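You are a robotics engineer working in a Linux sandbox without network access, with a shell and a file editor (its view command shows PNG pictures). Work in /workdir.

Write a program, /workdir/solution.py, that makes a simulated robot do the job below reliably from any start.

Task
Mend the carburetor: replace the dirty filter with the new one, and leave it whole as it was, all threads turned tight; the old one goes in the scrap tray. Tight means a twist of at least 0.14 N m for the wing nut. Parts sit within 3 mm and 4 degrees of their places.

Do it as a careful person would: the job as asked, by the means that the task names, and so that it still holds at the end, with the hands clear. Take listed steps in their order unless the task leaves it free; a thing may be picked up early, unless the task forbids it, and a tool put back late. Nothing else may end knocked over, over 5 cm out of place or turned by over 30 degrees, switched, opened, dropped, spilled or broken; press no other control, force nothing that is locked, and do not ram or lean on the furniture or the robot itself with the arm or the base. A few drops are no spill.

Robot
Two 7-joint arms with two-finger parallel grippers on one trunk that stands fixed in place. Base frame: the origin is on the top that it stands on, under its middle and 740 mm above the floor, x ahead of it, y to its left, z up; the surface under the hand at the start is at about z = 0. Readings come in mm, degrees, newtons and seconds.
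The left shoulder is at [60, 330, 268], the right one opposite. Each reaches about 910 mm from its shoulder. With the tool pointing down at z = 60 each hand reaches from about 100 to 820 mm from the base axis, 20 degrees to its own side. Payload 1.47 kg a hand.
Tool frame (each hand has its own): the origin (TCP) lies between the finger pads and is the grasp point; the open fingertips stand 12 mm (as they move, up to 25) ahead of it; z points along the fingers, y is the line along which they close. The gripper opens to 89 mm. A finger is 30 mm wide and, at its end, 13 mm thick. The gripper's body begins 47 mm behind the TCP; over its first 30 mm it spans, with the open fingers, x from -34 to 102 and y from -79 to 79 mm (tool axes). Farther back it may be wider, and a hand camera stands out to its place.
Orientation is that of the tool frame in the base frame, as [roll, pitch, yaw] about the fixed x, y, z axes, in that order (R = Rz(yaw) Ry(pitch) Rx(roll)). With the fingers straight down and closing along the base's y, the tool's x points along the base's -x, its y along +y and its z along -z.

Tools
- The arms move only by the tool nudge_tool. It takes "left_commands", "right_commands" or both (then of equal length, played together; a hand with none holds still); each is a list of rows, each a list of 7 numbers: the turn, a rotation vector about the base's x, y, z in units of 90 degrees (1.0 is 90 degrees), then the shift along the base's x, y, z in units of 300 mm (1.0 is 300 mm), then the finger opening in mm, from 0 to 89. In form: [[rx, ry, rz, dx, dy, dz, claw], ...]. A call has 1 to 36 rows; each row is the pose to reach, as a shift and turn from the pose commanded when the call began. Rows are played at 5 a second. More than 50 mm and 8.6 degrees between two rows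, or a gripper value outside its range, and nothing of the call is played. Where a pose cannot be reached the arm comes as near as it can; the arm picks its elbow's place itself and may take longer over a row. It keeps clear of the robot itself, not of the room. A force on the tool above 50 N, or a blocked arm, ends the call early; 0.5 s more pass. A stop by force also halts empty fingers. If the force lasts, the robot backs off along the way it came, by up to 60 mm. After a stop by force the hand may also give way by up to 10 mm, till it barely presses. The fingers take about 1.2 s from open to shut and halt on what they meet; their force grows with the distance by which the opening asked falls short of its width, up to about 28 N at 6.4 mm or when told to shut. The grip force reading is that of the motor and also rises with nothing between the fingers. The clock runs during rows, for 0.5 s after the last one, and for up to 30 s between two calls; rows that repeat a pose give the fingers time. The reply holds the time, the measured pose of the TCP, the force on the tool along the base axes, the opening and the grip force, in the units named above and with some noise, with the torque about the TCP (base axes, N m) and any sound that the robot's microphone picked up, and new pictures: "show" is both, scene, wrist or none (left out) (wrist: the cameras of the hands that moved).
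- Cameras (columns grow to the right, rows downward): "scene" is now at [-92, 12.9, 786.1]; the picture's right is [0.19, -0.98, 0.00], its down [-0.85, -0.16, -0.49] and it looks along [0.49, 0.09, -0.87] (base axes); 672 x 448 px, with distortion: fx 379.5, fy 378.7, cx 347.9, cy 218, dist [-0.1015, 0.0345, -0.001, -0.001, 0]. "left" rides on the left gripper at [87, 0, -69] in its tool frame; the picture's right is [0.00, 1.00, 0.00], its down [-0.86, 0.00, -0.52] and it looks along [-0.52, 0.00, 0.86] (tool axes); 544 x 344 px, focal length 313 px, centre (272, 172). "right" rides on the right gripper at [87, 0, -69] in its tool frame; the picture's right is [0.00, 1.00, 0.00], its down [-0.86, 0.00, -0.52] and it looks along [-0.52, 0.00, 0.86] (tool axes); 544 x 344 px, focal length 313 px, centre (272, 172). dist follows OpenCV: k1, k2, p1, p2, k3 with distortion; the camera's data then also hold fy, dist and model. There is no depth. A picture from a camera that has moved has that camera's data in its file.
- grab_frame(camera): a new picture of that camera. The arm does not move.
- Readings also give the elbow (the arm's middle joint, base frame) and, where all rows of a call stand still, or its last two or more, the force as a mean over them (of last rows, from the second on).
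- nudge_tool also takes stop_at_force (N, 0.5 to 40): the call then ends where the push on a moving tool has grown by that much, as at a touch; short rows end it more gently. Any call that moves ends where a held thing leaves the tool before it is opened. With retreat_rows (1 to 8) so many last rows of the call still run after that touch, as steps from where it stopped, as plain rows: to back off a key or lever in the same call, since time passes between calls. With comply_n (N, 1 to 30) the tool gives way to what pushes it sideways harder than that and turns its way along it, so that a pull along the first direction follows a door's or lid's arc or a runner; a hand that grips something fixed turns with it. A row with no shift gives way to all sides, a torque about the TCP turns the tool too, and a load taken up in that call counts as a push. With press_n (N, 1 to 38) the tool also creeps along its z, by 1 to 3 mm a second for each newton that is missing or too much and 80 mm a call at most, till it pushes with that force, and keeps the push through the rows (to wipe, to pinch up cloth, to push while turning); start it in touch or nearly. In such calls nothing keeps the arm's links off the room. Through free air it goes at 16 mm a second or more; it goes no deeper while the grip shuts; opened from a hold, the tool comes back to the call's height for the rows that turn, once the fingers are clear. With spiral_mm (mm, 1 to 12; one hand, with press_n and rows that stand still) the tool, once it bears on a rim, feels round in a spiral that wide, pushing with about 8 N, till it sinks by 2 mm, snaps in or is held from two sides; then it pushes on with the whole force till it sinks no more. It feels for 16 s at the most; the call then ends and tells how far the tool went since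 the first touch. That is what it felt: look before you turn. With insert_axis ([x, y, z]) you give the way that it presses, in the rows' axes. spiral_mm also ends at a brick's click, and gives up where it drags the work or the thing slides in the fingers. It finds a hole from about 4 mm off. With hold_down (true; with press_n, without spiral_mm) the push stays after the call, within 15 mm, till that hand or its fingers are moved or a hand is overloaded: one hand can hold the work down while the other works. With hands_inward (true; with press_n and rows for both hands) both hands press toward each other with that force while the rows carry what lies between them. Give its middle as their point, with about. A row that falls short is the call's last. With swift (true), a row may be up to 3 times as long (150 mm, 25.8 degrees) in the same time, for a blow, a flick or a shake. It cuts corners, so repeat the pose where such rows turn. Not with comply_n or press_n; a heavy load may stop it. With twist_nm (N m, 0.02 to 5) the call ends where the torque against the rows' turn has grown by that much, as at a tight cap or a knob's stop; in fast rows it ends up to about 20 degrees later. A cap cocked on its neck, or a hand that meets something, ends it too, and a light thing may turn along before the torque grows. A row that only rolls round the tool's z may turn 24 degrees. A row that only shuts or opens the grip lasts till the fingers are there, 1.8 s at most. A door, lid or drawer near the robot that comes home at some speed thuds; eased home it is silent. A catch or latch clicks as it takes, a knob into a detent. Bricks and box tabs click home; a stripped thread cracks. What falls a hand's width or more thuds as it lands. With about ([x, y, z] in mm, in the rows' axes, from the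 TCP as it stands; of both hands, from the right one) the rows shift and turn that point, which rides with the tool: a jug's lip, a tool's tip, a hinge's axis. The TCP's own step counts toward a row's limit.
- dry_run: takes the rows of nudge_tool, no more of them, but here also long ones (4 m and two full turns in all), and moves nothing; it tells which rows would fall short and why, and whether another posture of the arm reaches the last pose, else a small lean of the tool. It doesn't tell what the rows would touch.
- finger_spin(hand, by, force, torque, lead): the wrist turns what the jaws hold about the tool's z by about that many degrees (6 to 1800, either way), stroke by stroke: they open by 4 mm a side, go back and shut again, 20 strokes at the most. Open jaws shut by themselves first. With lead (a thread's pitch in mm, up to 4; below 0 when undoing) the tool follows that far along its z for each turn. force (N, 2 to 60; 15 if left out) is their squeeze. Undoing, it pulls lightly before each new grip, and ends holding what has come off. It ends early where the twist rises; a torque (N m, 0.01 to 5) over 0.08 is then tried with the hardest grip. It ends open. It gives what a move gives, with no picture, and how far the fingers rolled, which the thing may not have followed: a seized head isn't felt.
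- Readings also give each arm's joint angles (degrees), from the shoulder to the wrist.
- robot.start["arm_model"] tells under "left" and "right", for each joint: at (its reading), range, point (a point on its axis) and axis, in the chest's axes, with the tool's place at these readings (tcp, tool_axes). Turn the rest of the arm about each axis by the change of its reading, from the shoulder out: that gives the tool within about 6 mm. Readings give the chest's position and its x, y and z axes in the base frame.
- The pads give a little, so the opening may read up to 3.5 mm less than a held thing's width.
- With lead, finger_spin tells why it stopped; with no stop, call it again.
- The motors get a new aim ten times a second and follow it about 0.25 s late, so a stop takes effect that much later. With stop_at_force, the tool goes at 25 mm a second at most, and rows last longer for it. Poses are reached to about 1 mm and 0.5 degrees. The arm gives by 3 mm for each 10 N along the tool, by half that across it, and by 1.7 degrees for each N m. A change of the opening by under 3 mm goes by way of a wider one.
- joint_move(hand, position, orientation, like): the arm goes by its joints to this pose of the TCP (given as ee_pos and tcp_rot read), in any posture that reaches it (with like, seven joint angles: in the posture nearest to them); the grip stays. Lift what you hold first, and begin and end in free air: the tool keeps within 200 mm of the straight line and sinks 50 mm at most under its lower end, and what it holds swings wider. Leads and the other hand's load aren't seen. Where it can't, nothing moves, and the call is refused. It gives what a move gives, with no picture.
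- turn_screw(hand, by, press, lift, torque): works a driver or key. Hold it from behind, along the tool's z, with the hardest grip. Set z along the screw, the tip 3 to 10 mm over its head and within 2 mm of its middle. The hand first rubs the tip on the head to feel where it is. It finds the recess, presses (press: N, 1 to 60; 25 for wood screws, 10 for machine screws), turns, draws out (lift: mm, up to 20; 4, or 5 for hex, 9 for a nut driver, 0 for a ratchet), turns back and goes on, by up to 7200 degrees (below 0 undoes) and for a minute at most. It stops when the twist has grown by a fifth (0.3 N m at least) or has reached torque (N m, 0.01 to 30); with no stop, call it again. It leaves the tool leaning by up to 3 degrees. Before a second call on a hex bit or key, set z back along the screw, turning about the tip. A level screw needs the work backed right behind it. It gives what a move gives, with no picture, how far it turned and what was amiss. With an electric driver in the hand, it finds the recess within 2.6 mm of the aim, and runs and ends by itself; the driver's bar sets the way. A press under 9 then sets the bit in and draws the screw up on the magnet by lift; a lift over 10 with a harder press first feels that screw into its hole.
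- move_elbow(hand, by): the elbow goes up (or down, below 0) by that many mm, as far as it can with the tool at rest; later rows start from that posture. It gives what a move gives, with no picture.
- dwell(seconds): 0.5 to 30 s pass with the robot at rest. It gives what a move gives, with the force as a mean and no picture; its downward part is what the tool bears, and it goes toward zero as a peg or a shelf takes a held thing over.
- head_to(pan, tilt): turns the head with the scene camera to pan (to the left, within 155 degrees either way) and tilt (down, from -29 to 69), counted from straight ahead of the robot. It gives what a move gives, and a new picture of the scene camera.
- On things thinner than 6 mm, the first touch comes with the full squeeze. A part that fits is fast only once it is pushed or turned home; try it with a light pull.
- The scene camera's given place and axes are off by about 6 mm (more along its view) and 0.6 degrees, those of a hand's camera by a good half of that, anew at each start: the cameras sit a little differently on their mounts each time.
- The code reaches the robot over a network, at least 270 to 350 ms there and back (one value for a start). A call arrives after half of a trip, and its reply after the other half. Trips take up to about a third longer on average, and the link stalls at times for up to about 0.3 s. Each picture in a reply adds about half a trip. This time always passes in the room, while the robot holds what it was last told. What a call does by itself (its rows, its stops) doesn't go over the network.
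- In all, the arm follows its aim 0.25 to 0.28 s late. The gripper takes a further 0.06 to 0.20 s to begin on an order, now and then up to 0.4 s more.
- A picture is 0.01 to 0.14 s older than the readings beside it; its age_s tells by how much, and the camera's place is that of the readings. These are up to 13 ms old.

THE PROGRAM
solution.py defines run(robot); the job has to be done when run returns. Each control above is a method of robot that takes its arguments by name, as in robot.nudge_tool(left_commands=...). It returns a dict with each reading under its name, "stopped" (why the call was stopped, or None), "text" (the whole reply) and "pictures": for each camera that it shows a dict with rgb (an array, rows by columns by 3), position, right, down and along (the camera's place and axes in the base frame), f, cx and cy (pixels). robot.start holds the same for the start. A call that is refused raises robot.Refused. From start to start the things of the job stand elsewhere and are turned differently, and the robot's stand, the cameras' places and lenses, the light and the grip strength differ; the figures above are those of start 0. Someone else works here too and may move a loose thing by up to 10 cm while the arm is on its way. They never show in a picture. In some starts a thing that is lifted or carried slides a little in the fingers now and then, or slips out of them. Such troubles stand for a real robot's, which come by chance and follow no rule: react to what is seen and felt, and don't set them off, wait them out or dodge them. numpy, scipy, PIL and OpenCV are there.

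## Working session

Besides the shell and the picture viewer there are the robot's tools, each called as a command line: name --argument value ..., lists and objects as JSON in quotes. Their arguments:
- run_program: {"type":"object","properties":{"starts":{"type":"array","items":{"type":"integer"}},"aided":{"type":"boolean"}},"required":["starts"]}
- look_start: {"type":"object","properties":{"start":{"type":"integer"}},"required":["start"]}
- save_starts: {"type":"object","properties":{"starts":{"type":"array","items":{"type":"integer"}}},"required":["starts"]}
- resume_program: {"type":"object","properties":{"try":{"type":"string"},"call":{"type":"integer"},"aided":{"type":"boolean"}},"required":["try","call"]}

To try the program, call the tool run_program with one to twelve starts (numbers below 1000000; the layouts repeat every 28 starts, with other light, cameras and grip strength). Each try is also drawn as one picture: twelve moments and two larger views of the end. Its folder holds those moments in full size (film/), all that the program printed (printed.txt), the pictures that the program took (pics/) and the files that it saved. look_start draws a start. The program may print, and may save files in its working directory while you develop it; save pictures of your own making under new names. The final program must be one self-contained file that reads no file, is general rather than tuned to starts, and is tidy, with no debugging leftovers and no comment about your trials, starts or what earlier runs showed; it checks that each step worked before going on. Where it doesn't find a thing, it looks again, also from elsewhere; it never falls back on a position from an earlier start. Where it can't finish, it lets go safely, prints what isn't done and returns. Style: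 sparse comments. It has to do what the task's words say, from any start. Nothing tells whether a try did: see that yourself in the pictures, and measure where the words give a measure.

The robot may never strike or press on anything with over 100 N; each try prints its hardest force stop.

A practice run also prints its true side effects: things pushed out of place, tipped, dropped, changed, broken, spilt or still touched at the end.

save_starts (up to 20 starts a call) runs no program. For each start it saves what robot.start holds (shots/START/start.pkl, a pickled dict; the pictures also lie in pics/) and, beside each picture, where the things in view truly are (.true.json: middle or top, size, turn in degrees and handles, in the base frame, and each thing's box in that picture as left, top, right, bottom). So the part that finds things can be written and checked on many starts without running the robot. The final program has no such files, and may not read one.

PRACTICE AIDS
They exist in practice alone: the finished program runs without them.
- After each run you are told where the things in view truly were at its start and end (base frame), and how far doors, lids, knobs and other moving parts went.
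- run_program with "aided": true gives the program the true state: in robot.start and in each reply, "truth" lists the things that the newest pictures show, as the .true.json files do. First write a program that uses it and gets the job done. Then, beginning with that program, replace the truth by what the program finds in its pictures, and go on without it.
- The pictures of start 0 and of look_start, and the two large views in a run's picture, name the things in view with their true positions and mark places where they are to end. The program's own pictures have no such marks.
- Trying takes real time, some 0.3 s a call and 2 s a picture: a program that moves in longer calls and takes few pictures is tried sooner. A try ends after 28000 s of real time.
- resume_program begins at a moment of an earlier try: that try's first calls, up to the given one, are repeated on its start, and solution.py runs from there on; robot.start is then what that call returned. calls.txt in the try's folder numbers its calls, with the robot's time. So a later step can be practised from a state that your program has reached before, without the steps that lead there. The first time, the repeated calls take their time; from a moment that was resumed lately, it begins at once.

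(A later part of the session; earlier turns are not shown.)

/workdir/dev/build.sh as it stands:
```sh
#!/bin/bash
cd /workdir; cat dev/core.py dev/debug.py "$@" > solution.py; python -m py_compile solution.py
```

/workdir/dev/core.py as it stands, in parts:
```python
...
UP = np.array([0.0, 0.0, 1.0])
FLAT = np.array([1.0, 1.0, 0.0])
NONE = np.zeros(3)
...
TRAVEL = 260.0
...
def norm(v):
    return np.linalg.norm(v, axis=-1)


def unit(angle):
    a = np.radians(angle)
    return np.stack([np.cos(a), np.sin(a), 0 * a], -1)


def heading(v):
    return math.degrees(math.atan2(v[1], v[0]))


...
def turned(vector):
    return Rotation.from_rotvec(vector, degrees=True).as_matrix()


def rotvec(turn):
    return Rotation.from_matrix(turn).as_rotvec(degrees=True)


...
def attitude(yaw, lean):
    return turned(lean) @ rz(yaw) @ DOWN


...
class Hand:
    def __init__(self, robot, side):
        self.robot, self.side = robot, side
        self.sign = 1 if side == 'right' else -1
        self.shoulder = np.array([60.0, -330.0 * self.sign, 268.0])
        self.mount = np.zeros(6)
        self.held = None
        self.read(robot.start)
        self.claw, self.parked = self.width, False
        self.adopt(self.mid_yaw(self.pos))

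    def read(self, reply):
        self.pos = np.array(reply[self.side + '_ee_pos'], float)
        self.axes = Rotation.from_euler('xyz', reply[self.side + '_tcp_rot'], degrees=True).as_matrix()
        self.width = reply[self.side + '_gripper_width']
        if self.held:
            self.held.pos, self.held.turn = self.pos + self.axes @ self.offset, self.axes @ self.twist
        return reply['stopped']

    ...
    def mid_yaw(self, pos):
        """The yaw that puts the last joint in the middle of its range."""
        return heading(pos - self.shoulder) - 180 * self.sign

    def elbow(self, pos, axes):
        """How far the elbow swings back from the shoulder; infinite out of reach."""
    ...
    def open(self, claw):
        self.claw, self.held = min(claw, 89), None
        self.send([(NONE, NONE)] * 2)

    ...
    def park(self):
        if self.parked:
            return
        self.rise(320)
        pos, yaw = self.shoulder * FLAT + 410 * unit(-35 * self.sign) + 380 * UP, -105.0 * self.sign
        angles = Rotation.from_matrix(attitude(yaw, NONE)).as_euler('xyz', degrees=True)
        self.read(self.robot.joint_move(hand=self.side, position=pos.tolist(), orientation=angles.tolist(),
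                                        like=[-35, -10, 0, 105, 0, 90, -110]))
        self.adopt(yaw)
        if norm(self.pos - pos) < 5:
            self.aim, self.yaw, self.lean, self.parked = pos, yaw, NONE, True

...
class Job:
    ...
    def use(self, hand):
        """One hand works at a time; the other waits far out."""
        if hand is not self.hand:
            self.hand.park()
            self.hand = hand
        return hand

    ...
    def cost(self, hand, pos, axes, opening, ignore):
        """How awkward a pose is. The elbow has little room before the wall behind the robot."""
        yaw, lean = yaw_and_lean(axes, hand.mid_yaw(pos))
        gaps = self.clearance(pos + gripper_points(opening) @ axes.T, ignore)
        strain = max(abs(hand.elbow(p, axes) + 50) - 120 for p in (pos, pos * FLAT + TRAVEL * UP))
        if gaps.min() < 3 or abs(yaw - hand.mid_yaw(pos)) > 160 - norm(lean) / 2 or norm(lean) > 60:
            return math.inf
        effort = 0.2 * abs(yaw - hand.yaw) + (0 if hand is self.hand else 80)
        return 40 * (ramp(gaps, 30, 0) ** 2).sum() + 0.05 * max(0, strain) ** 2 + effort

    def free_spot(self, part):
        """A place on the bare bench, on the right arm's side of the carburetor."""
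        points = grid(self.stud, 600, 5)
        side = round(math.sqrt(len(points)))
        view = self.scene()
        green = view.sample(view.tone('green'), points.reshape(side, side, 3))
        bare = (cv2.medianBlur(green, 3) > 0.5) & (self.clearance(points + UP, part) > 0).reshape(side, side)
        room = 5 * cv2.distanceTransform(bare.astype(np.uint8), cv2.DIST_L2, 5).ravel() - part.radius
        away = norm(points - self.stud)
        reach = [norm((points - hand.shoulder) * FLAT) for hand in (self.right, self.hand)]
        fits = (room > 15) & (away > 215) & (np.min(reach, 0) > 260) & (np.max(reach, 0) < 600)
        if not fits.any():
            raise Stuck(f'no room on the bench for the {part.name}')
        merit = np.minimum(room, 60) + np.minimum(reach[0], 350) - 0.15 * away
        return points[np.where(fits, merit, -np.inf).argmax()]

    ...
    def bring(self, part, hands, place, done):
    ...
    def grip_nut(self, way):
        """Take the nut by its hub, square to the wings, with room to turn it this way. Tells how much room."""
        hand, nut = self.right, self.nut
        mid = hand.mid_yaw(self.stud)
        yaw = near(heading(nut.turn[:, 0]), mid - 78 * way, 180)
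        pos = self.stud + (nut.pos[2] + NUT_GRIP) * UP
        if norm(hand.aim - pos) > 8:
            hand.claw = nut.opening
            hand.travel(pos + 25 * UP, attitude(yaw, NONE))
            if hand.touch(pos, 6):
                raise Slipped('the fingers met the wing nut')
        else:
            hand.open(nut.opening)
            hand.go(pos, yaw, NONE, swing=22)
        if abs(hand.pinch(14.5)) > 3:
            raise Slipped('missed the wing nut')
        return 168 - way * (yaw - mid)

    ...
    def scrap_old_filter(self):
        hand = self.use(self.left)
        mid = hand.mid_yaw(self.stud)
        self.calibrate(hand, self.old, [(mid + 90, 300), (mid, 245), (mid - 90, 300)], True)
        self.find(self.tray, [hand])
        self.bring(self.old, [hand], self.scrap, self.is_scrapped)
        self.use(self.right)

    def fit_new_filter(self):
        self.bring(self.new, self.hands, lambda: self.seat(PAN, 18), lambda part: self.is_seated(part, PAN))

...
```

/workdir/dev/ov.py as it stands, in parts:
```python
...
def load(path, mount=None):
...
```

```bash
cd /workdir && grep -n -B4 -A2 "leant" runs/019_start21/printed.txt | cut -c1-200 | head -20; sed -n '/calibrate  left/,$p' runs/019_start26/printed.txt | cut -c1-170 | head -52; grep -B9 "calibrate  left" runs/019_start26/printed.txt | cut -c1-150
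```

```text
107-free_spot [ 75.4 154.9   0. ] lid [299.6  29.8 158.4] yaw 0 tilt 0.3 e0.90 c1.00 s1.00 TRUE [300.0, 30.0, 174.0] yaw 90.0 tilt 0 err [-0.3 -0.1 -0.1]
108-  . r nudge 3  [299.3, 28.8, 258.9] a-90 l0 w 43.2 F [-0.2 -0.3 -1.3] Mz 0.01 j3 39 j7 -40 el 39 t 197.2
109-  . r nudge 9  [106.5, 143.9, 257.1] a-129 l0 w 43.2 F [-0.3 -1.6 -5.4] Mz 0.0 j3 60 j7 35 el 68 t 200.2
110-     >> right hand out of reach, approached as far as the arm can: row 8 (row 8: the arm would meet the other arm; short by 34.0 mm and 5.0 degrees)
111:     >> the left upper arm leant on something, up to 4 N
112-Trying again: fell short.
113-  pic 11 scene
calibrate  left mount [-0.84, -2.61, -2.25, 0.03, -0.07, -0.03] stud [300.75, 29.77, 0.0]
  . l nudge 17  [337.4, 280.5, 260.3] a165 l0 w 79.9 F [-0.6  0.4 -0.4] Mz -0.02 j3 23 j7 -22 el -89 t 234.0
  pic 18 left
  search scrap tray [278.5 309.9   0. ] t0 e0.98 c1.00 s1.00 sc0.38 | [278.5 309.9   0. ] t0 e0.98 c1.00 s1.00 sc0.38 | [278.5 309.9   0. ] t0 e0.98 c1.00 s1.00 sc0.38 0.
settle True scrap tray [278.5 309.9   0. ] yaw 0 tilt 0.0 e0.98 c1.00 s1.00 TRUE err [-1.5 -0.1  0. ]
find  scrap tray [278.5 309.9   0. ] yaw 0 tilt 0.0 e0.98 c1.00 s1.00 TRUE err [-1.5 -0.1  0. ]
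  . l nudge 9  [277.8, 34.6, 260.4] a165 l0 w 79.9 F [ 0.5  0.6 -0.4] Mz 0.0 j3 52 j7 11 el -86 t 237.7
  pic 19 left
  search dirty filter [301.   30.2  98. ] t0 e0.83 c1.00 s0.82 sc0.30 | [282.2  21.7   0. ] t0 e0.51 c1.00 s1.00 sc0.18 | [264.4  30.1   0. ] t0 e0.49 c1.00 s1.00 sc0.18 
settle True dirty filter [300.9  30.4  97.6] yaw -0 tilt 1.0 e0.84 c1.00 s0.82 TRUE [300.0, 30.0, 123.0] yaw 90.0 tilt 0 err [ 1.3  0.4 -0.4]
find  dirty filter [300.9  30.4  97.6] yaw -0 tilt 1.0 e0.84 c1.00 s0.82 TRUE [300.0, 30.0, 123.0] yaw 90.0 tilt 0 err [ 1.3  0.4 -0.4]
  . l nudge 4  [320.4, 98.4, 259.2] a165 l1 w 52.1 F [-0.8  0.3 -0.4] Mz -0.04 j3 45 j7 2 el -73 t 240.2
  . l nudge 3  [320.9, 97.2, 199.4] a165 l1 w 52.1 F [ 0.2 -0.1  0.8] Mz 0.02 j3 50 j7 2 el -61 t 241.7
  pic 20 left
track 0.9 dirty filter [300.6  29.5  97.6] yaw -0 tilt 1.0 e0.81 c1.00 s0.60 TRUE [300.0, 30.0, 123.0] yaw 90.0 tilt 0 err [ 1.  -0.5 -0.4]
  . l nudge 2  [320.4, 97.2, 183.8] a165 l1 w 52.1 F [ 1.  -0.6 -0.6] Mz 0.0 j3 52 j7 2 el -58 t 243.5
  . l nudge 10 {'stop_at_force': 6} [319.6, 97.0, 143.5] a165 l1 w 52.1 F [-0.2 -0.2  0.5] Mz -0.04 j3 57 j7 2 el -37 t 246.4
  . l nudge 2  [319.5, 97.0, 143.6] a165 l1 w 22.0 F [-0.2  0.1 -0. ] Mz -0.02 j3 57 j7 2 el -38 t 248.2
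  . l nudge 5  [320.0, 96.7, 157.9] a165 l1 w 22.0 F [ 0.8 -0.4 -1.4] Mz -0.01 j3 55 j7 2 el -46 t 250.1
  . l nudge 4  [320.6, 98.5, 260.1] a165 l1 w 22.0 F [-0.3  0.1 -2. ] Mz 0.0 j3 45 j7 2 el -70 t 251.8
  . l nudge 15  [338.7, 273.8, 260.9] a60 l0 w 22.0 F [ 0.3  0.4 -1.2] Mz 0.01 j3 7 j7 -113 el -82 t 255.6
  pic 21 left
check_hold  dirty filter [278.7 309.6 214. ] yaw -105 tilt 0.4 e0.76 c1.00 s0.25 TRUE [279.0, 309.0, 239.0] yaw -15.0 tilt 1 err [-0.2  0.7 -0. ] off [-1.  69.6 47.2]
  pic 22 left
track 6.8 scrap tray [278.5 309.9   0. ] yaw 0 tilt 0.0 e0.97 c0.99 s0.28 TRUE err [-1.5 -0.1  0. ]
  . l nudge 6  [338.1, 273.5, 96.2] a60 l0 w 22.0 F [-0.2  0.3 -1.3] Mz 0.0 j3 8 j7 -112 el -11 t 259.0
  . l nudge 9 {'stop_at_force': 5} [338.4, 273.7, 57.7] a60 l0 w 22.0 F [ 0.  -0.2 -1.7] Mz -0.03 j3 8 j7 -112 el 30 t 261.6
  . l nudge 13 {'stop_at_force': 4} [338.1, 274.8, 50.5] a60 l0 w 22.0 F [-0.3  0.9  0.2] Mz 0.04 j3 8 j7 -111 el 38 t 264.0
     >> stopped in row 8 (left hand): the force on the tool changed by as much as was asked; the commanded pose now lies on the row's line, as far along as the tool got
lower -0.7 dirty filter [278.  310.5   3.7] yaw -105 tilt 0.4 e0.97 c0.99 s0.28 TRUE [278.0, 310.0, 30.0] yaw -15.0 tilt 1 err [ 0.1  0.6 -1.3]
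  . l nudge 2  [338.4, 274.7, 50.5] a60 l0 w 43.7 F [-0.1 -0.1 -0.2] Mz -0.04 j3 8 j7 -111 el 38 t 265.8
  . l nudge 4  [338.1, 274.4, 94.9] a60 l0 w 43.7 F [ 0.3 -0.6  0.3] Mz -0.03 j3 7 j7 -112 el -10 t 267.5
  . l nudge 6  [339.2, 272.3, 258.6] a60 l0 w 79.4 F [0.1 0.  0.2] Mz 0.03 j3 6 j7 -112 el -79 t 269.7
  . l nudge 16  [337.4, 311.0, 260.2] a180 l0 w 79.4 F [ 0.  -0.2 -0.4] Mz 0.01 j3 23 j7 -14 el -84 t 273.7
  pic 23 left
  search dirty filter [278.1 310.3   0. ] t0 e0.99 c1.00 s1.00 sc0.39 | [278.1 310.3   0. ] t0 e0.99 c1.00 s1.00 sc0.39 | [300.5 314.7   0. ] t0 e0.44 c0.67 s1.00 sc0.16 
settle True dirty filter [277.8 310.6   2.7] yaw -105 tilt 1.5 e0.95 c1.00 s1.00 TRUE [279.0, 310.0, 29.0] yaw -14.0 tilt 0 err [-0.6  0.3 -1.3]
find  dirty filter [277.8 310.6   2.7] yaw -105 tilt 1.5 e0.95 c1.00 s1.00 TRUE [279.0, 310.0, 29.0] yaw -14.0 tilt 0 err [-0.6  0.3 -1.3]
  . l nudge 3  [337.7, 312.1, 321.3] a180 l0 w 79.4 F [ 0.4 -0.6  0.1] Mz 0.0 j3 21 j7 -14 el -80 t 275.8
  . l joint 0  [396.3, 565.4, 380.0] a105 l0 w 79.4 F [-0.4 -0.6  0.9] Mz 0.01 j3 -3 j7 -109 el 50 t 278.7
  . l nudge 25  [198.0, -199.1, 261.6] a149 l0 w 79.4 F [ 0.3 -0.4  0.3] Mz 0.03 j3 49 j7 55 el 148 t 285.3
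     >> left hand out of reach, approached as far as the arm can: row 24 (row 24: the arm would meet the other arm; short by 18.0 mm and 1.0 degrees)
find RAISED Slipped('fell short')
Trying again: fell short.
  . l nudge 2  [196.8, -199.3, 261.2] a149 l0 w 88.5 F [-0.1 -0.1  0.1] Mz 0.01 j3 49 j7 55 el 148 t 287.7
recover  
  . l nudge 3  [196.5, -199.2, 320.6] a149 l0 w 88.5 F [ 0.  -0.1 -0.4] Mz -0.05 j3 49 j7 54 el 140 t 289.1
  . l joint 0  [395.6, 565.2, 380.3] a105 l0 w 88.5 F [-0.3 -0.1 -0.1] Mz -0.01 j3 -2 j7 -110 el 49 t 293.4
  pic 24 scene
  search new filter [ 129.3 -175.2    0. ] t0 e1.00 c1.00 s1.00 sc0.37 | [ 129.4 -175.3    0. ] t0 e1.00 c1.00 s1.00 sc0.37 | [  89.1 -153.9   98. ] t0 e0.66 c0.59 s1.00 
  . l nudge 25  [197.4, -201.1, 262.1] a149 l0 w 79.8 F [0.  0.  0.7] Mz 0.01 j3 48 j7 55 el 146 t 300.2
     >> left hand out of reach, approached as far as the arm can: row 24 (row 24: the arm would meet the other arm; short by 17.0 mm and 1.0 degrees)
  . r nudge 3  [396.7, -410.2, 319.3] a-105 l0 w 80.1 F [ 0.1  0.5 -0.3] Mz 0.02 j3 -4 j7 -86 el -22 t 212.9
  . r joint 0  [396.4, -564.2, 379.8] a-105 l0 w 80.1 F [ 0.3  0.7 -0.4] Mz 0.0 j3 -2 j7 -110 el 47 t 215.2
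  . l nudge 17  [309.5, 37.6, 299.1] a219 l0 w 88.9 F [0.3 0.4 0.4] Mz 0.0 j3 54 j7 61 el -69 t 219.5
  pic 15 left
  . l nudge 13  [306.5, 22.4, 260.7] a129 l0 w 88.9 F [ 0.  -0.2 -0.1] Mz 0.01 j3 46 j7 -16 el -26 t 223.6
  . l nudge 2  [306.9, 23.3, 246.3] a129 l0 w 88.9 F [ 0.2  0.9 -0.5] Mz 0.03 j3 47 j7 -16 el -20 t 224.8
  pic 16 left
  . l nudge 13  [293.3, 23.1, 299.6] a38 l0 w 88.9 F [ 0.2  0.4 -0.6] Mz 0.01 j3 31 j7 -99 el -14 t 228.9
  pic 17 left
calibrate  left mount [-0.84, -2.61, -2.25, 0.03, -0.07, -0.03] stud [300.75, 29.77, 0.0]
```

```bash
cd /workdir && cat > dev/kin.py <<'E'
import pickle, numpy as np, math, sys
sys.path.insert(0,'/workdir/dev')
from core import *
np.set_printoptions(precision=0, suppress=True, linewidth=200)
M = pickle.load(open('/workdir/shots/1/start.pkl','rb'))['arm_model']['right']
P, A, Q0 = np.array(M['point'])+[0,0,268], np.array(M['axis']), np.array(M['at'])
def fk(q):
    R, t = np.eye(3), np.zeros(3); pts, axs = [], []
    for i in range(7):
        p, a = R @ P[i] + t, R @ A[i]; pts.append(p); axs.append(a)
        T = turned(a * (q[i] - Q0[i])); R = T @ R; t = T @ (t - p) + p
    return R @ (np.array(M['tcp'])+[0,0,268]) + t, R @ np.array(M['tool_axes']).T, np.array(pts), np.array(axs)
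def step(q, pos, axes, n=6):
    for _ in range(n):
        p, R, pts, axs = fk(q)
        J = np.vstack([np.cross(axs, p - pts).T * math.pi / 180, axs.T])
        q = q + np.linalg.pinv(J) @ np.r_[pos - p, rotvec(axes @ R.T)]
    return q
SH = np.array([60., -330, 0])
def path(q, a, ya, b, yb):
    ra, rb = a * FLAT - SH, b * FLAT - SH; low = 1e9
    for f in np.linspace(0, 1, 25):
        p = SH + (norm(ra) + f * (norm(rb) - norm(ra))) * unit(heading(ra) + f * (heading(rb) - heading(ra))) + (a[2] + f * (b[2] - a[2])) * UP
        q = step(q, p, attitude(ya + f * (yb - ya), NONE), 2); low = min(low, fk(q)[2][3][0])
    return q, low
park = SH + 410 * unit(-35) + 380 * UP
if __name__ == '__main__':
    q = step(np.array([-35, -10, 0, 105, 0, 90, -110.]), park, attitude(-105, NONE)); print(q, fk(q)[2][3])
    q1, low = path(q, park, -105, np.array([285, -174, 259.]), -120); print('obs j3 32 el -131', q1, fk(q1)[2][3], low)
    q1, low = path(q, park, -105, np.array([294, 32, 307.]), 1); print('obs j3 40 el 28', q1, fk(q1)[2][3], low)
    for sw in (0, 30, 50, 70):
        q = step(np.array([-35 + sw, -10, -sw, 105, 0, 90, -110.]), park, attitude(-105, NONE)); print('sw', sw, q, fk(q)[2][3])
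        for r in (220, 250, 280, 310):
            out = []
            for h in (0, 15, 30, 45, 60, 70):
                for dy in (-90, 90):
                    q1, low = path(q, park, -105, SH + r * unit(h) + 260 * UP, h - 180 + dy); out.append(low)
            print('   r', r, np.array(out))
E
python dev/kin.py
```

```text
[ -35.  -12.    0.  105.    0.   87. -110.] [  50. -323.  565.]
obs j3 32 el -131 [-11. -51.  34. 145.  26.  82. -53.] [-132. -262.  485.] -132.19604251104113
obs j3 40 el 28 [   9.  -13.   44.  114.    9.   76. -132.] [  24. -299.  562.] 24.021793118923085
sw 0 [ -35.  -12.    0.  105.    0.   87. -110.] [  50. -323.  565.]
   r 220 [ -72. -138. -110. -153. -147. -165. -180. -175. -207. -180. -220. -180.]
   r 250 [ -61. -111.  -98. -125. -135. -139. -169. -152. -199. -160. -214. -163.]
   r 280 [ -47.  -82.  -82.  -96. -118. -111. -154. -126. -185. -138. -203. -143.]
   r 310 [ -29.  -52.  -61.  -65.  -97.  -81. -134.  -97. -167. -112. -187. -121.]
sw 30 [  -4.  -14.  -26.  105.   -6.   88. -104.] [  33. -351.  564.]
   r 220 [-126. -146. -148. -141. -169. -135. -187. -127. -200. -117. -205. -108.]
   r 250 [-104. -117. -124. -112. -144. -108. -163. -103. -178.  -96. -185.  -90.]
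   r 280 [ -79.  -86.  -97.  -82. -115.  -79. -134.  -77. -151.  -74. -160.  -71.]
   r 310 [ -52.  -55.  -66.  -52.  -82.  -50. -101.  -50. -119.  -50. -131.  -50.]
sw 50 [ 16. -18. -42. 105. -12.  89. -99.] [  19. -378.  559.]
   r 220 [-140. -138. -153. -122. -163. -105. -171.  -87. -174.  -68. -174.  -56.]
   r 250 [-114. -110. -124.  -94. -134.  -79. -141.  -64. -147.  -49. -148.  -39.]
   r 280 [ -85.  -81.  -93.  -66. -101.  -53. -109.  -41. -115.  -29. -119.  -22.]
   r 310 [-55. -51. -60. -37. -67. -26. -74. -18. -82. -10. -86.  -6.]
sw 70 [ 31. -23. -52. 104. -18.  91. -93.] [   7. -410.  550.]
   r 220 [-145. -127. -151. -102. -154.  -78. -155.  -53. -152.  -30. -147.  -19.]
   r 250 [-117. -100. -120.  -76. -123.  -53. -123.  -31. -122.  -13. -119.   -4.]
   r 280 [-87. -72. -88. -50. -89. -29. -90. -11. -90.   3. -88.   7.]
   r 310 [-55. -44. -55. -23. -55.  -5. -56.   7. -57.   7. -57.   7.]
```

```bash
cd /workdir && python - <<'E'
s=open('dev/core.py').read()
def rep(a,b,n=1):
    global s
    assert s.count(a)==n, (a, s.count(a))
    s=s.replace(a,b)
rep("like=[-35, -10, 0, 105, 0, 90, -110]","like=[25, -20, -48, 105, -15, 90, -96]")
rep("        self.claw, self.parked = self.width, False\n","        self.claw, self.parked = 80, False\n")
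rep('''        strain = max(abs(hand.elbow(p, axes) + 50) - 120 for p in (pos, pos * FLAT + TRAVEL * UP))
        if gaps.min() < 3 or abs(yaw - hand.mid_yaw(pos)) > 160 - norm(lean) / 2 or norm(lean) > 60:
            return math.inf
''','''        roll = hand.sign * (yaw - hand.mid_yaw(pos))
        crowded = any(norm((pos - other.shoulder) * FLAT) < 235 for other in self.hands if other is not hand)
        if gaps.min() < 3 or crowded or abs(roll) > 155 - norm(lean) / 2 or norm(lean) > 60:
            return math.inf
        strain = max(abs(hand.elbow(p, axes) + 50) - 130 for p in (pos, pos * FLAT + TRAVEL * UP)) - 0.15 * roll
''')
rep('''        fits = (room > 15) & (away > 215) & (np.min(reach, 0) > 260) & (np.max(reach, 0) < 600)
''','''        fits = (room > 15) & (away > 215) & (np.min(reach, 0) > 270) & (np.max(reach, 0) < 600)
        fits &= (points[:, 0] > 120) & (points[:, 1] < self.stud[1] - 100)
''')
rep("self.bring(self.new, self.hands, lambda","self.bring(self.new, [self.right], lambda")
rep("mid - 78 * way, 180)","mid - 72 * way, 180)")
rep("return 168 - way","return 162 - way")
rep("        self.use(self.right)\n","")
open('dev/core.py','w').write(s)
E
dev/build.sh; cat > dev/t10.py <<'E'
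from kin import *
q = step(np.array([25, -20, -48, 105, -15, 90, -96.]), park, attitude(-105, NONE)); print(q, fk(q)[2][3])
for cy in (30, 130):
    p = np.array([300, cy, 205.]); mid = heading(p - SH) - 180
    for dy in (-162, -90, 0, 90, 162):
        q1, low = path(q, park, -105, p, mid + dy); print(cy, dy, q1, fk(q1)[2][3], round(low))
E
cd dev; python t10.py
```

```text
[ 25. -21. -48. 105. -15.  90. -96.] [  12. -395.  555.]
30 -162 [ 39.  -6.  17. 127.   2.  59. 160.] [  67. -305.  565.] 12
30 -90 [ 46.  -6.  10. 127.   1.  59.  89.] [  69. -307.  565.] 12
30 0 [ 55.  -6.   1. 127.   0.  58.  -0.] [  73. -310.  565.] 12
30 90 [ 65.  -6.  -9. 127.  -1.  59. -89.] [  77. -312.  565.] 12
30 162 [  75.   -6.  -18.  127.   -2.   59. -160.] [  81. -315.  565.] 12
130 -162 [ 61.  10.   2. 108.  -0.  62. 162.] [ 110. -238.  547.] 12
130 -90 [ 63.  10.  -1. 108.   0.  62.  90.] [ 108. -237.  547.] 12
130 0 [ 67.  10.  -5. 108.   1.  62.  -1.] [ 105. -235.  547.] 12
130 90 [ 71.  11.  -9. 108.   2.  62. -91.] [ 102. -234.  547.] 12
130 162 [  75.   11.  -13.  108.    3.   62. -164.] [  99. -232.  546.] 12
```

run_program --starts '[0,2,3,4,5,6,7,8,9,14,21,26]' --aided true

```text
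start 0: the program ran to its end; ended at 571 s after 257 calls; force stops 0; side effects: none; picture: runs/020_start0/film.png
truly, at the start (base frame, mm): new filter middle [353.0, -87.0, 25.0], turned -36.0 degrees; air cleaner top middle [300.0, 80.0, 159.0], turned 90.0 degrees; wing nut middle [300.0, 80.0, 184.0], turned 90.0 degrees; dirty filter middle [300.0, 80.0, 123.0], turned 90.0 degrees; air scrap top [280.0, 360.0, 4.0], turned 90.0 degrees
truly, at the end (base frame, mm): new filter middle [300.0, 80.0, 123.0], turned -37.0 degrees; air cleaner top middle [300.0, 81.0, 158.0], turned 86.0 degrees; wing nut middle [300.0, 80.0, 183.0], turned -117.0 degrees; dirty filter middle [279.0, 361.0, 29.0], turned -150.0 degrees; air scrap top [280.0, 360.0, 4.0], turned 90.0 degrees; scrap tray middle [280.0, 360.0, 18.0], turned 90.0 degrees
300.2, 78.2, 201.8] a-90 l0 w 14.3 F [-1.4 -0.5  0.3] Mz 0.04 j3 28 j7 -30 el 96 t 510.3
  . r nudge 32 {'twist_nm': 0.15} [299.9, 81.4, 201.2] a-269 l0 w 14.3 F [-2.3  4.3 -0.1] Mz 0.05 j3 24 j7 150 el 98 t 517.5
  . r nudge 2  [299.9, 81.4, 201.2] a-269 l0 w 47.8 F [0.1 0.2 0.1] Mz 0.0 j3 24 j7 150 el 98 t 519.8
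  . r nudge 10  [301.0, 78.2, 200.7] a-90 l0 w 47.8 F [-0.2 -0.3 -0.3] Mz 0.02 j3 28 j7 -30 el 101 t 522.6
  . r nudge 2  [300.1, 78.0, 200.5] a-90 l0 w 14.5 F [-1.3 -0.5  0.3] Mz 0.03 j3 28 j7 -30 el 96 t 524.6
  . r nudge 32 {'twist_nm': 0.15} [299.9, 81.6, 199.8] a-269 l0 w 14.5 F [0.  7.1 0.2] Mz 0.04 j3 25 j7 150 el 100 t 531.9
  . r nudge 2  [299.9, 81.6, 199.8] a-269 l0 w 48.0 F [-0.1  0.2 -0.1] Mz -0.01 j3 25 j7 150 el 97 t 534.1
  . r nudge 10  [301.3, 78.6, 200.4] a-89 l0 w 48.0 F [-0.4  0.   0.3] Mz -0.01 j3 29 j7 -30 el 100 t 537.0
  . r nudge 2  [300.1, 79.0, 200.1] a-89 l0 w 14.5 F [-1.8 -0.2  0.2] Mz -0.01 j3 29 j7 -30 el 100 t 539.0
  . r nudge 32 {'twist_nm': 0.15} [300.0, 80.9, 199.7] a-269 l0 w 14.5 F [-0.3  7.3  0.6] Mz 0.09 j3 25 j7 150 el 96 t 546.2
  . r nudge 2  [300.0, 80.9, 199.7] a-269 l0 w 47.6 F [ 0.   0.2 -0.2] Mz -0.01 j3 25 j7 150 el 96 t 548.5
  . r nudge 10  [301.1, 77.4, 199.8] a-89 l0 w 47.6 F [ 0.  -0.8 -0.3] Mz 0.0 j3 29 j7 -30 el 99 t 551.4
  . r nudge 2  [300.0, 77.8, 199.4] a-89 l0 w 14.2 F [-1.8 -0.2  0.6] Mz 0.03 j3 29 j7 -30 el 99 t 553.4
  . r nudge 32 {'twist_nm': 0.15} [299.7, 78.4, 199.4] a-108 l0 w 14.2 F [-0.8  0.3  0.3] Mz -0.07 j3 29 j7 -11 el 100 t 555.3
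     >> stopped in row 4 (right hand): the torque grew by the amount asked; the commanded pose is now the measured one
  . r nudge 35 {'twist_nm': 0.3} [299.8, 79.7, 199.5] a-138 l0 w 15.6 F [0.4 1.2 0.2] Mz 0.05 j3 28 j7 19 el 102 t 562.5
     >> stopped in row 22 (right hand): the torque grew by the amount asked; the commanded pose is now the measured one
tighten True 
  . r nudge 2  [299.9, 79.7, 199.4] a-138 l0 w 69.2 F [ 0.1 -0.1 -0. ] Mz 0.01 j3 28 j7 19 el 102 t 564.5
  . r nudge 2  [300.0, 79.0, 223.4] a-138 l0 w 69.2 F [ 0.1  0.6 -0.9] Mz 0.02 j3 28 j7 18 el 92 t 565.7
  pic 38 right
nut_on_stud True wing nut [301.6  80.4 174.5] yaw 63 tilt 0.0 e0.72 c1.00 s1.00 TRUE [300.0, 80.0, 183.0] yaw -117.0 tilt 0 err [1.6 0.4 1. ]
  . r nudge 4  [301.4, 78.1, 319.4] a-138 l0 w 69.2 F [-0.6  1.2 -0.9] Mz -0.01 j3 28 j7 17 el 81 t 568.0
  . r joint 0  [395.2, -565.4, 380.3] a-105 l0 w 69.2 F [ 0.5  0.5 -0.1] Mz -0.01 j3 -47 j7 -97 el 14 t 571.3

start 2: the program ran to its end; ended at 602 s after 259 calls; force stops 0; side effects: none; picture: runs/020_start2/film.png
truly, at the start (base frame, mm): new filter middle [201.0, -141.0, 25.0], turned 35.0 degrees; air cleaner top middle [300.0, 130.0, 159.0], turned 90.0 degrees; wing nut middle [300.0, 130.0, 184.0], turned 90.0 degrees; dirty filter middle [300.0, 130.0, 123.0], turned 90.0 degrees; air scrap top [280.0, 410.0, 4.0], turned 90.0 degrees; scrap tray middle [280.0, 410.0, 18.0], turned 90.0 degrees
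truly, at the end (base frame, mm): new filter middle [300.0, 130.0, 123.0], turned 35.0 degrees; air cleaner top middle [301.0, 129.0, 159.0], turned 90.0 degrees; wing nut middle [300.0, 130.0, 183.0], turned -128.0 degrees; dirty filter middle [281.0, 409.0, 29.0], turned 180.0 degrees; air scrap top [280.0, 410.0, 4.0], turned 90.0 degrees; scrap tray middle [280.0, 410.0, 18.0], turned 90.0 degrees
2 F [-1.  -0.4  0.1] Mz 0.02 j3 12 j7 -30 el 114 t 536.7
  . r nudge 32 {'twist_nm': 0.15} [300.0, 131.5, 200.3] a-265 l0 w 14.2 F [ 0.6  6.5 -0.2] Mz 0.04 j3 -4 j7 147 el 111 t 544.0
  . r nudge 2  [300.0, 131.5, 200.3] a-265 l0 w 48.0 F [-0.3  0.1 -0. ] Mz -0.03 j3 -4 j7 147 el 111 t 546.7
  . r nudge 10  [300.5, 128.5, 200.8] a-86 l0 w 48.0 F [ 0.7  0.1 -0.4] Mz 0.03 j3 13 j7 -30 el 118 t 549.6
  . r nudge 2  [300.1, 128.5, 200.6] a-86 l0 w 14.4 F [-0.5 -0.2 -0.1] Mz 0.04 j3 13 j7 -30 el 118 t 551.7
  . r nudge 32 {'twist_nm': 0.15} [299.9, 131.2, 199.8] a-265 l0 w 14.4 F [0.5 7.2 0.7] Mz 0.03 j3 -4 j7 147 el 106 t 558.9
  . r nudge 2  [299.8, 131.3, 199.8] a-265 l0 w 47.9 F [ 0.2 -0.1  0.3] Mz 0.02 j3 -4 j7 147 el 106 t 561.3
  . r nudge 10  [300.5, 128.5, 199.7] a-86 l0 w 47.9 F [-0.8  0.1 -0.4] Mz 0.04 j3 13 j7 -30 el 120 t 564.1
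  . r nudge 2  [300.0, 128.3, 199.4] a-86 l0 w 14.1 F [-0.9 -0.4 -0.1] Mz 0.06 j3 13 j7 -30 el 120 t 566.2
  . r nudge 32 {'twist_nm': 0.15} [300.1, 131.3, 199.4] a-265 l0 w 14.1 F [-1.7  6.1 -0.6] Mz 0.01 j3 -4 j7 147 el 107 t 573.5
  . r nudge 2  [300.1, 131.3, 199.3] a-265 l0 w 48.0 F [-0.   0.  -0.3] Mz -0.01 j3 -4 j7 147 el 107 t 575.8
  . r nudge 10  [301.1, 128.0, 198.8] a-86 l0 w 48.0 F [-0.4 -1.  -0.3] Mz 0.01 j3 13 j7 -30 el 118 t 578.8
  . r nudge 2  [300.4, 128.1, 199.4] a-86 l0 w 14.3 F [-1.2 -0.3  0.8] Mz 0.04 j3 13 j7 -30 el 118 t 581.4
  . r nudge 32 {'twist_nm': 0.15} [299.4, 128.7, 199.2] a-115 l0 w 14.3 F [-1.4 -0.1 -0.8] Mz -0.07 j3 12 j7 -1 el 114 t 584.0
     >> stopped in row 6 (right hand): the torque grew by the amount asked; the commanded pose is now the measured one
  . r nudge 35 {'twist_nm': 0.3} [299.6, 129.8, 199.2] a-150 l0 w 15.6 F [-0.6  1.   0.6] Mz -0.04 j3 9 j7 33 el 115 t 592.1
     >> stopped in row 25 (right hand): the torque grew by the amount asked; the commanded pose is now the measured one
tighten True 
  . r nudge 2  [299.8, 129.7, 199.1] a-150 l0 w 70.4 F [0.1 0.1 0.1] Mz -0.01 j3 9 j7 33 el 115 t 594.2
  . r nudge 2  [300.2, 129.7, 223.2] a-150 l0 w 70.4 F [-0.3 -0.5 -0.6] Mz 0.01 j3 10 j7 33 el 111 t 595.5
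  pic 37 right
nut_on_stud True wing nut [301.  129.9 174.4] yaw 51 tilt 0.0 e0.74 c1.00 s1.00 TRUE [300.0, 130.0, 183.0] yaw -128.0 tilt 0 err [ 1.  -0.1  0.9]
  . r nudge 4  [299.8, 129.6, 320.8] a-150 l0 w 70.4 F [-0.5 -0.4  0.7] Mz -0.01 j3 10 j7 33 el 107 t 598.0
  . r joint 0  [395.6, -565.3, 380.3] a-105 l0 w 70.4 F [ 0.7 -0.5  0.3] Mz 0.01 j3 -47 j7 -97 el 11 t 601.8

start 3: the program ran to its end; ended at 594 s after 263 calls; force stops 0; side effects: none; picture: runs/020_start3/film.png
truly, at the start (base frame, mm): new filter middle [292.0, -227.0, 25.0], turned -101.0 degrees; air cleaner top middle [300.0, 30.0, 159.0], turned 90.0 degrees; wing nut middle [300.0, 30.0, 184.0], turned 90.0 degrees; dirty filter middle [300.0, 30.0, 123.0], turned 90.0 degrees; air scrap top [280.0, 310.0, 4.0], turned 90.0 degrees; scrap tray middle [280.0, 310.0, 18.0], turned 90.0 degrees
truly, at the end (base frame, mm): new filter middle [300.0, 29.0, 123.0], turned -102.0 degrees; air cleaner top middle [300.0, 29.0, 159.0], turned 89.0 degrees; wing nut middle [300.0, 30.0, 183.0], turned -117.0 degrees; dirty filter middle [279.0, 307.0, 29.0], turned 46.0 degrees; air scrap top [280.0, 310.0, 4.0], turned 90.0 degrees
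 [299.9, 28.3, 200.8] a-92 l0 w 14.4 F [ 0.5 -0.1  0. ] Mz 0.02 j3 24 j7 -34 el 62 t 526.6
  . r nudge 32 {'twist_nm': 0.15} [300.0, 31.2, 199.9] a-272 l0 w 14.4 F [-0.7  5.4 -0.4] Mz 0.03 j3 34 j7 145 el 60 t 533.8
  . r nudge 2  [300.0, 31.2, 199.9] a-272 l0 w 47.6 F [-0.   0.1 -0.1] Mz 0.0 j3 34 j7 145 el 60 t 536.1
  . r nudge 10  [299.8, 27.8, 198.4] a-92 l0 w 47.6 F [-0.7  0.1 -0.6] Mz -0.02 j3 24 j7 -34 el 66 t 539.0
  . r nudge 2  [299.7, 28.1, 199.2] a-92 l0 w 14.2 F [-0.1  0.3  1.5] Mz 0.01 j3 24 j7 -34 el 64 t 541.0
  . r nudge 32 {'twist_nm': 0.15} [300.0, 31.2, 199.6] a-272 l1 w 14.2 F [-0.3  7.8  0.8] Mz 0.04 j3 35 j7 144 el 61 t 549.9
  . r nudge 2  [300.0, 31.3, 199.6] a-272 l1 w 48.1 F [-0.2  0.1  0.3] Mz -0.05 j3 34 j7 145 el 61 t 552.1
  . r nudge 10  [300.9, 27.7, 199.2] a-92 l0 w 48.1 F [-0.1 -0.4  0.1] Mz 0.03 j3 25 j7 -34 el 64 t 555.0
  . r nudge 2  [299.9, 27.9, 199.1] a-92 l0 w 14.5 F [-1.5 -0.1  0.3] Mz 0.01 j3 25 j7 -34 el 64 t 557.0
  . r nudge 32 {'twist_nm': 0.15} [300.2, 31.3, 199.2] a-272 l1 w 14.5 F [-1.2  5.9 -0.5] Mz 0.0 j3 35 j7 145 el 58 t 568.3
  . r nudge 2  [300.2, 31.3, 199.2] a-272 l1 w 48.2 F [-0.2  0.   0.1] Mz -0.01 j3 35 j7 145 el 58 t 570.5
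  . r nudge 10  [299.9, 27.0, 198.8] a-92 l0 w 48.2 F [-0.1 -0.2  0.6] Mz 0.0 j3 25 j7 -34 el 62 t 573.4
  . r nudge 2  [299.9, 27.2, 199.2] a-92 l0 w 14.5 F [-0.2  0.3  0.9] Mz 0.01 j3 25 j7 -34 el 62 t 575.4
  . r nudge 32 {'twist_nm': 0.15} [299.2, 27.3, 199.1] a-109 l0 w 14.5 F [-0.9  0.4  0. ] Mz -0.06 j3 26 j7 -17 el 63 t 577.2
     >> stopped in row 4 (right hand): the torque grew by the amount asked; the commanded pose is now the measured one
  . r nudge 35 {'twist_nm': 0.3} [299.0, 29.0, 199.2] a-137 l0 w 15.6 F [-1.6  0.7  0.7] Mz 0.0 j3 27 j7 10 el 62 t 584.5
     >> stopped in row 21 (right hand): the torque grew by the amount asked; the commanded pose is now the measured one
tighten True 
  . r nudge 2  [299.2, 28.8, 199.1] a-137 l0 w 69.6 F [-0.1  0.1 -0.2] Mz -0.01 j3 27 j7 10 el 62 t 586.6
  . r nudge 2  [298.7, 29.0, 225.0] a-137 l0 w 69.6 F [ 0.4 -0.2 -0.5] Mz -0.03 j3 27 j7 10 el 56 t 587.8
  pic 39 right
nut_on_stud True wing nut [301.2  30.4 174.6] yaw 63 tilt 0.0 e0.71 c1.00 s1.00 TRUE [300.0, 30.0, 183.0] yaw -117.0 tilt 0 err [1.2 0.4 1.1]
  . r nudge 4  [300.5, 26.6, 320.2] a-137 l0 w 69.6 F [-0.4  0.6  1. ] Mz 0.04 j3 25 j7 8 el 44 t 590.1
  . r joint 0  [395.6, -566.0, 380.1] a-105 l0 w 69.6 F [ 0.  -0.4  0.6] Mz 0.02 j3 -47 j7 -97 el 14 t 593.4

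start 4: the program ran to its end; ended at 594 s after 261 calls; force stops 0; side effects: none; picture: runs/020_start4/film.png
truly, at the start (base frame, mm): new filter middle [285.0, -148.0, 25.0], turned 154.0 degrees; air cleaner top middle [300.0, 30.0, 159.0], turned 90.0 degrees; wing nut middle [300.0, 30.0, 184.0], turned 90.0 degrees; dirty filter middle [300.0, 30.0, 123.0], turned 90.0 degrees; air scrap top [280.0, 310.0, 4.0], turned 90.0 degrees; scrap tray middle [280.0, 310.0, 18.0], turned 90.0 degrees
truly, at the end (base frame, mm): new filter middle [300.0, 30.0, 123.0], turned 154.0 degrees; air cleaner top middle [300.0, 30.0, 158.0], turned 90.0 degrees; wing nut middle [300.0, 30.0, 183.0], turned -119.0 degrees; dirty filter middle [279.0, 310.0, 29.0], turned 75.0 degrees; air scrap top [280.0, 310.0, 4.0], turned 90.0 degrees
udge 2  [299.8, 28.0, 200.9] a-94 l0 w 14.5 F [-1.6 -0.5  0.4] Mz -0.02 j3 23 j7 -32 el 63 t 530.5
  . r nudge 31 {'twist_nm': 0.15} [300.0, 31.4, 200.2] a-273 l0 w 14.5 F [-0.9  7.4 -0.2] Mz 0.03 j3 33 j7 146 el 60 t 537.6
  . r nudge 2  [300.0, 31.4, 200.2] a-274 l0 w 48.1 F [-0.3  0.1  0.1] Mz 0.01 j3 33 j7 146 el 60 t 539.9
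  . r nudge 10  [300.2, 28.1, 200.7] a-94 l0 w 48.1 F [ 0.4  0.4 -0.5] Mz -0.03 j3 24 j7 -32 el 63 t 542.8
  . r nudge 2  [299.7, 28.1, 200.4] a-94 l0 w 14.4 F [-1.5  0.1  0.4] Mz 0.06 j3 24 j7 -32 el 63 t 544.8
  . r nudge 31 {'twist_nm': 0.15} [300.2, 31.2, 200.0] a-274 l1 w 14.4 F [ 1.8  7.7 -0.1] Mz 0.0 j3 34 j7 146 el 60 t 551.9
  . r nudge 2  [300.2, 31.2, 199.9] a-274 l0 w 48.2 F [-0.1  0.3  0. ] Mz 0.0 j3 34 j7 146 el 60 t 554.2
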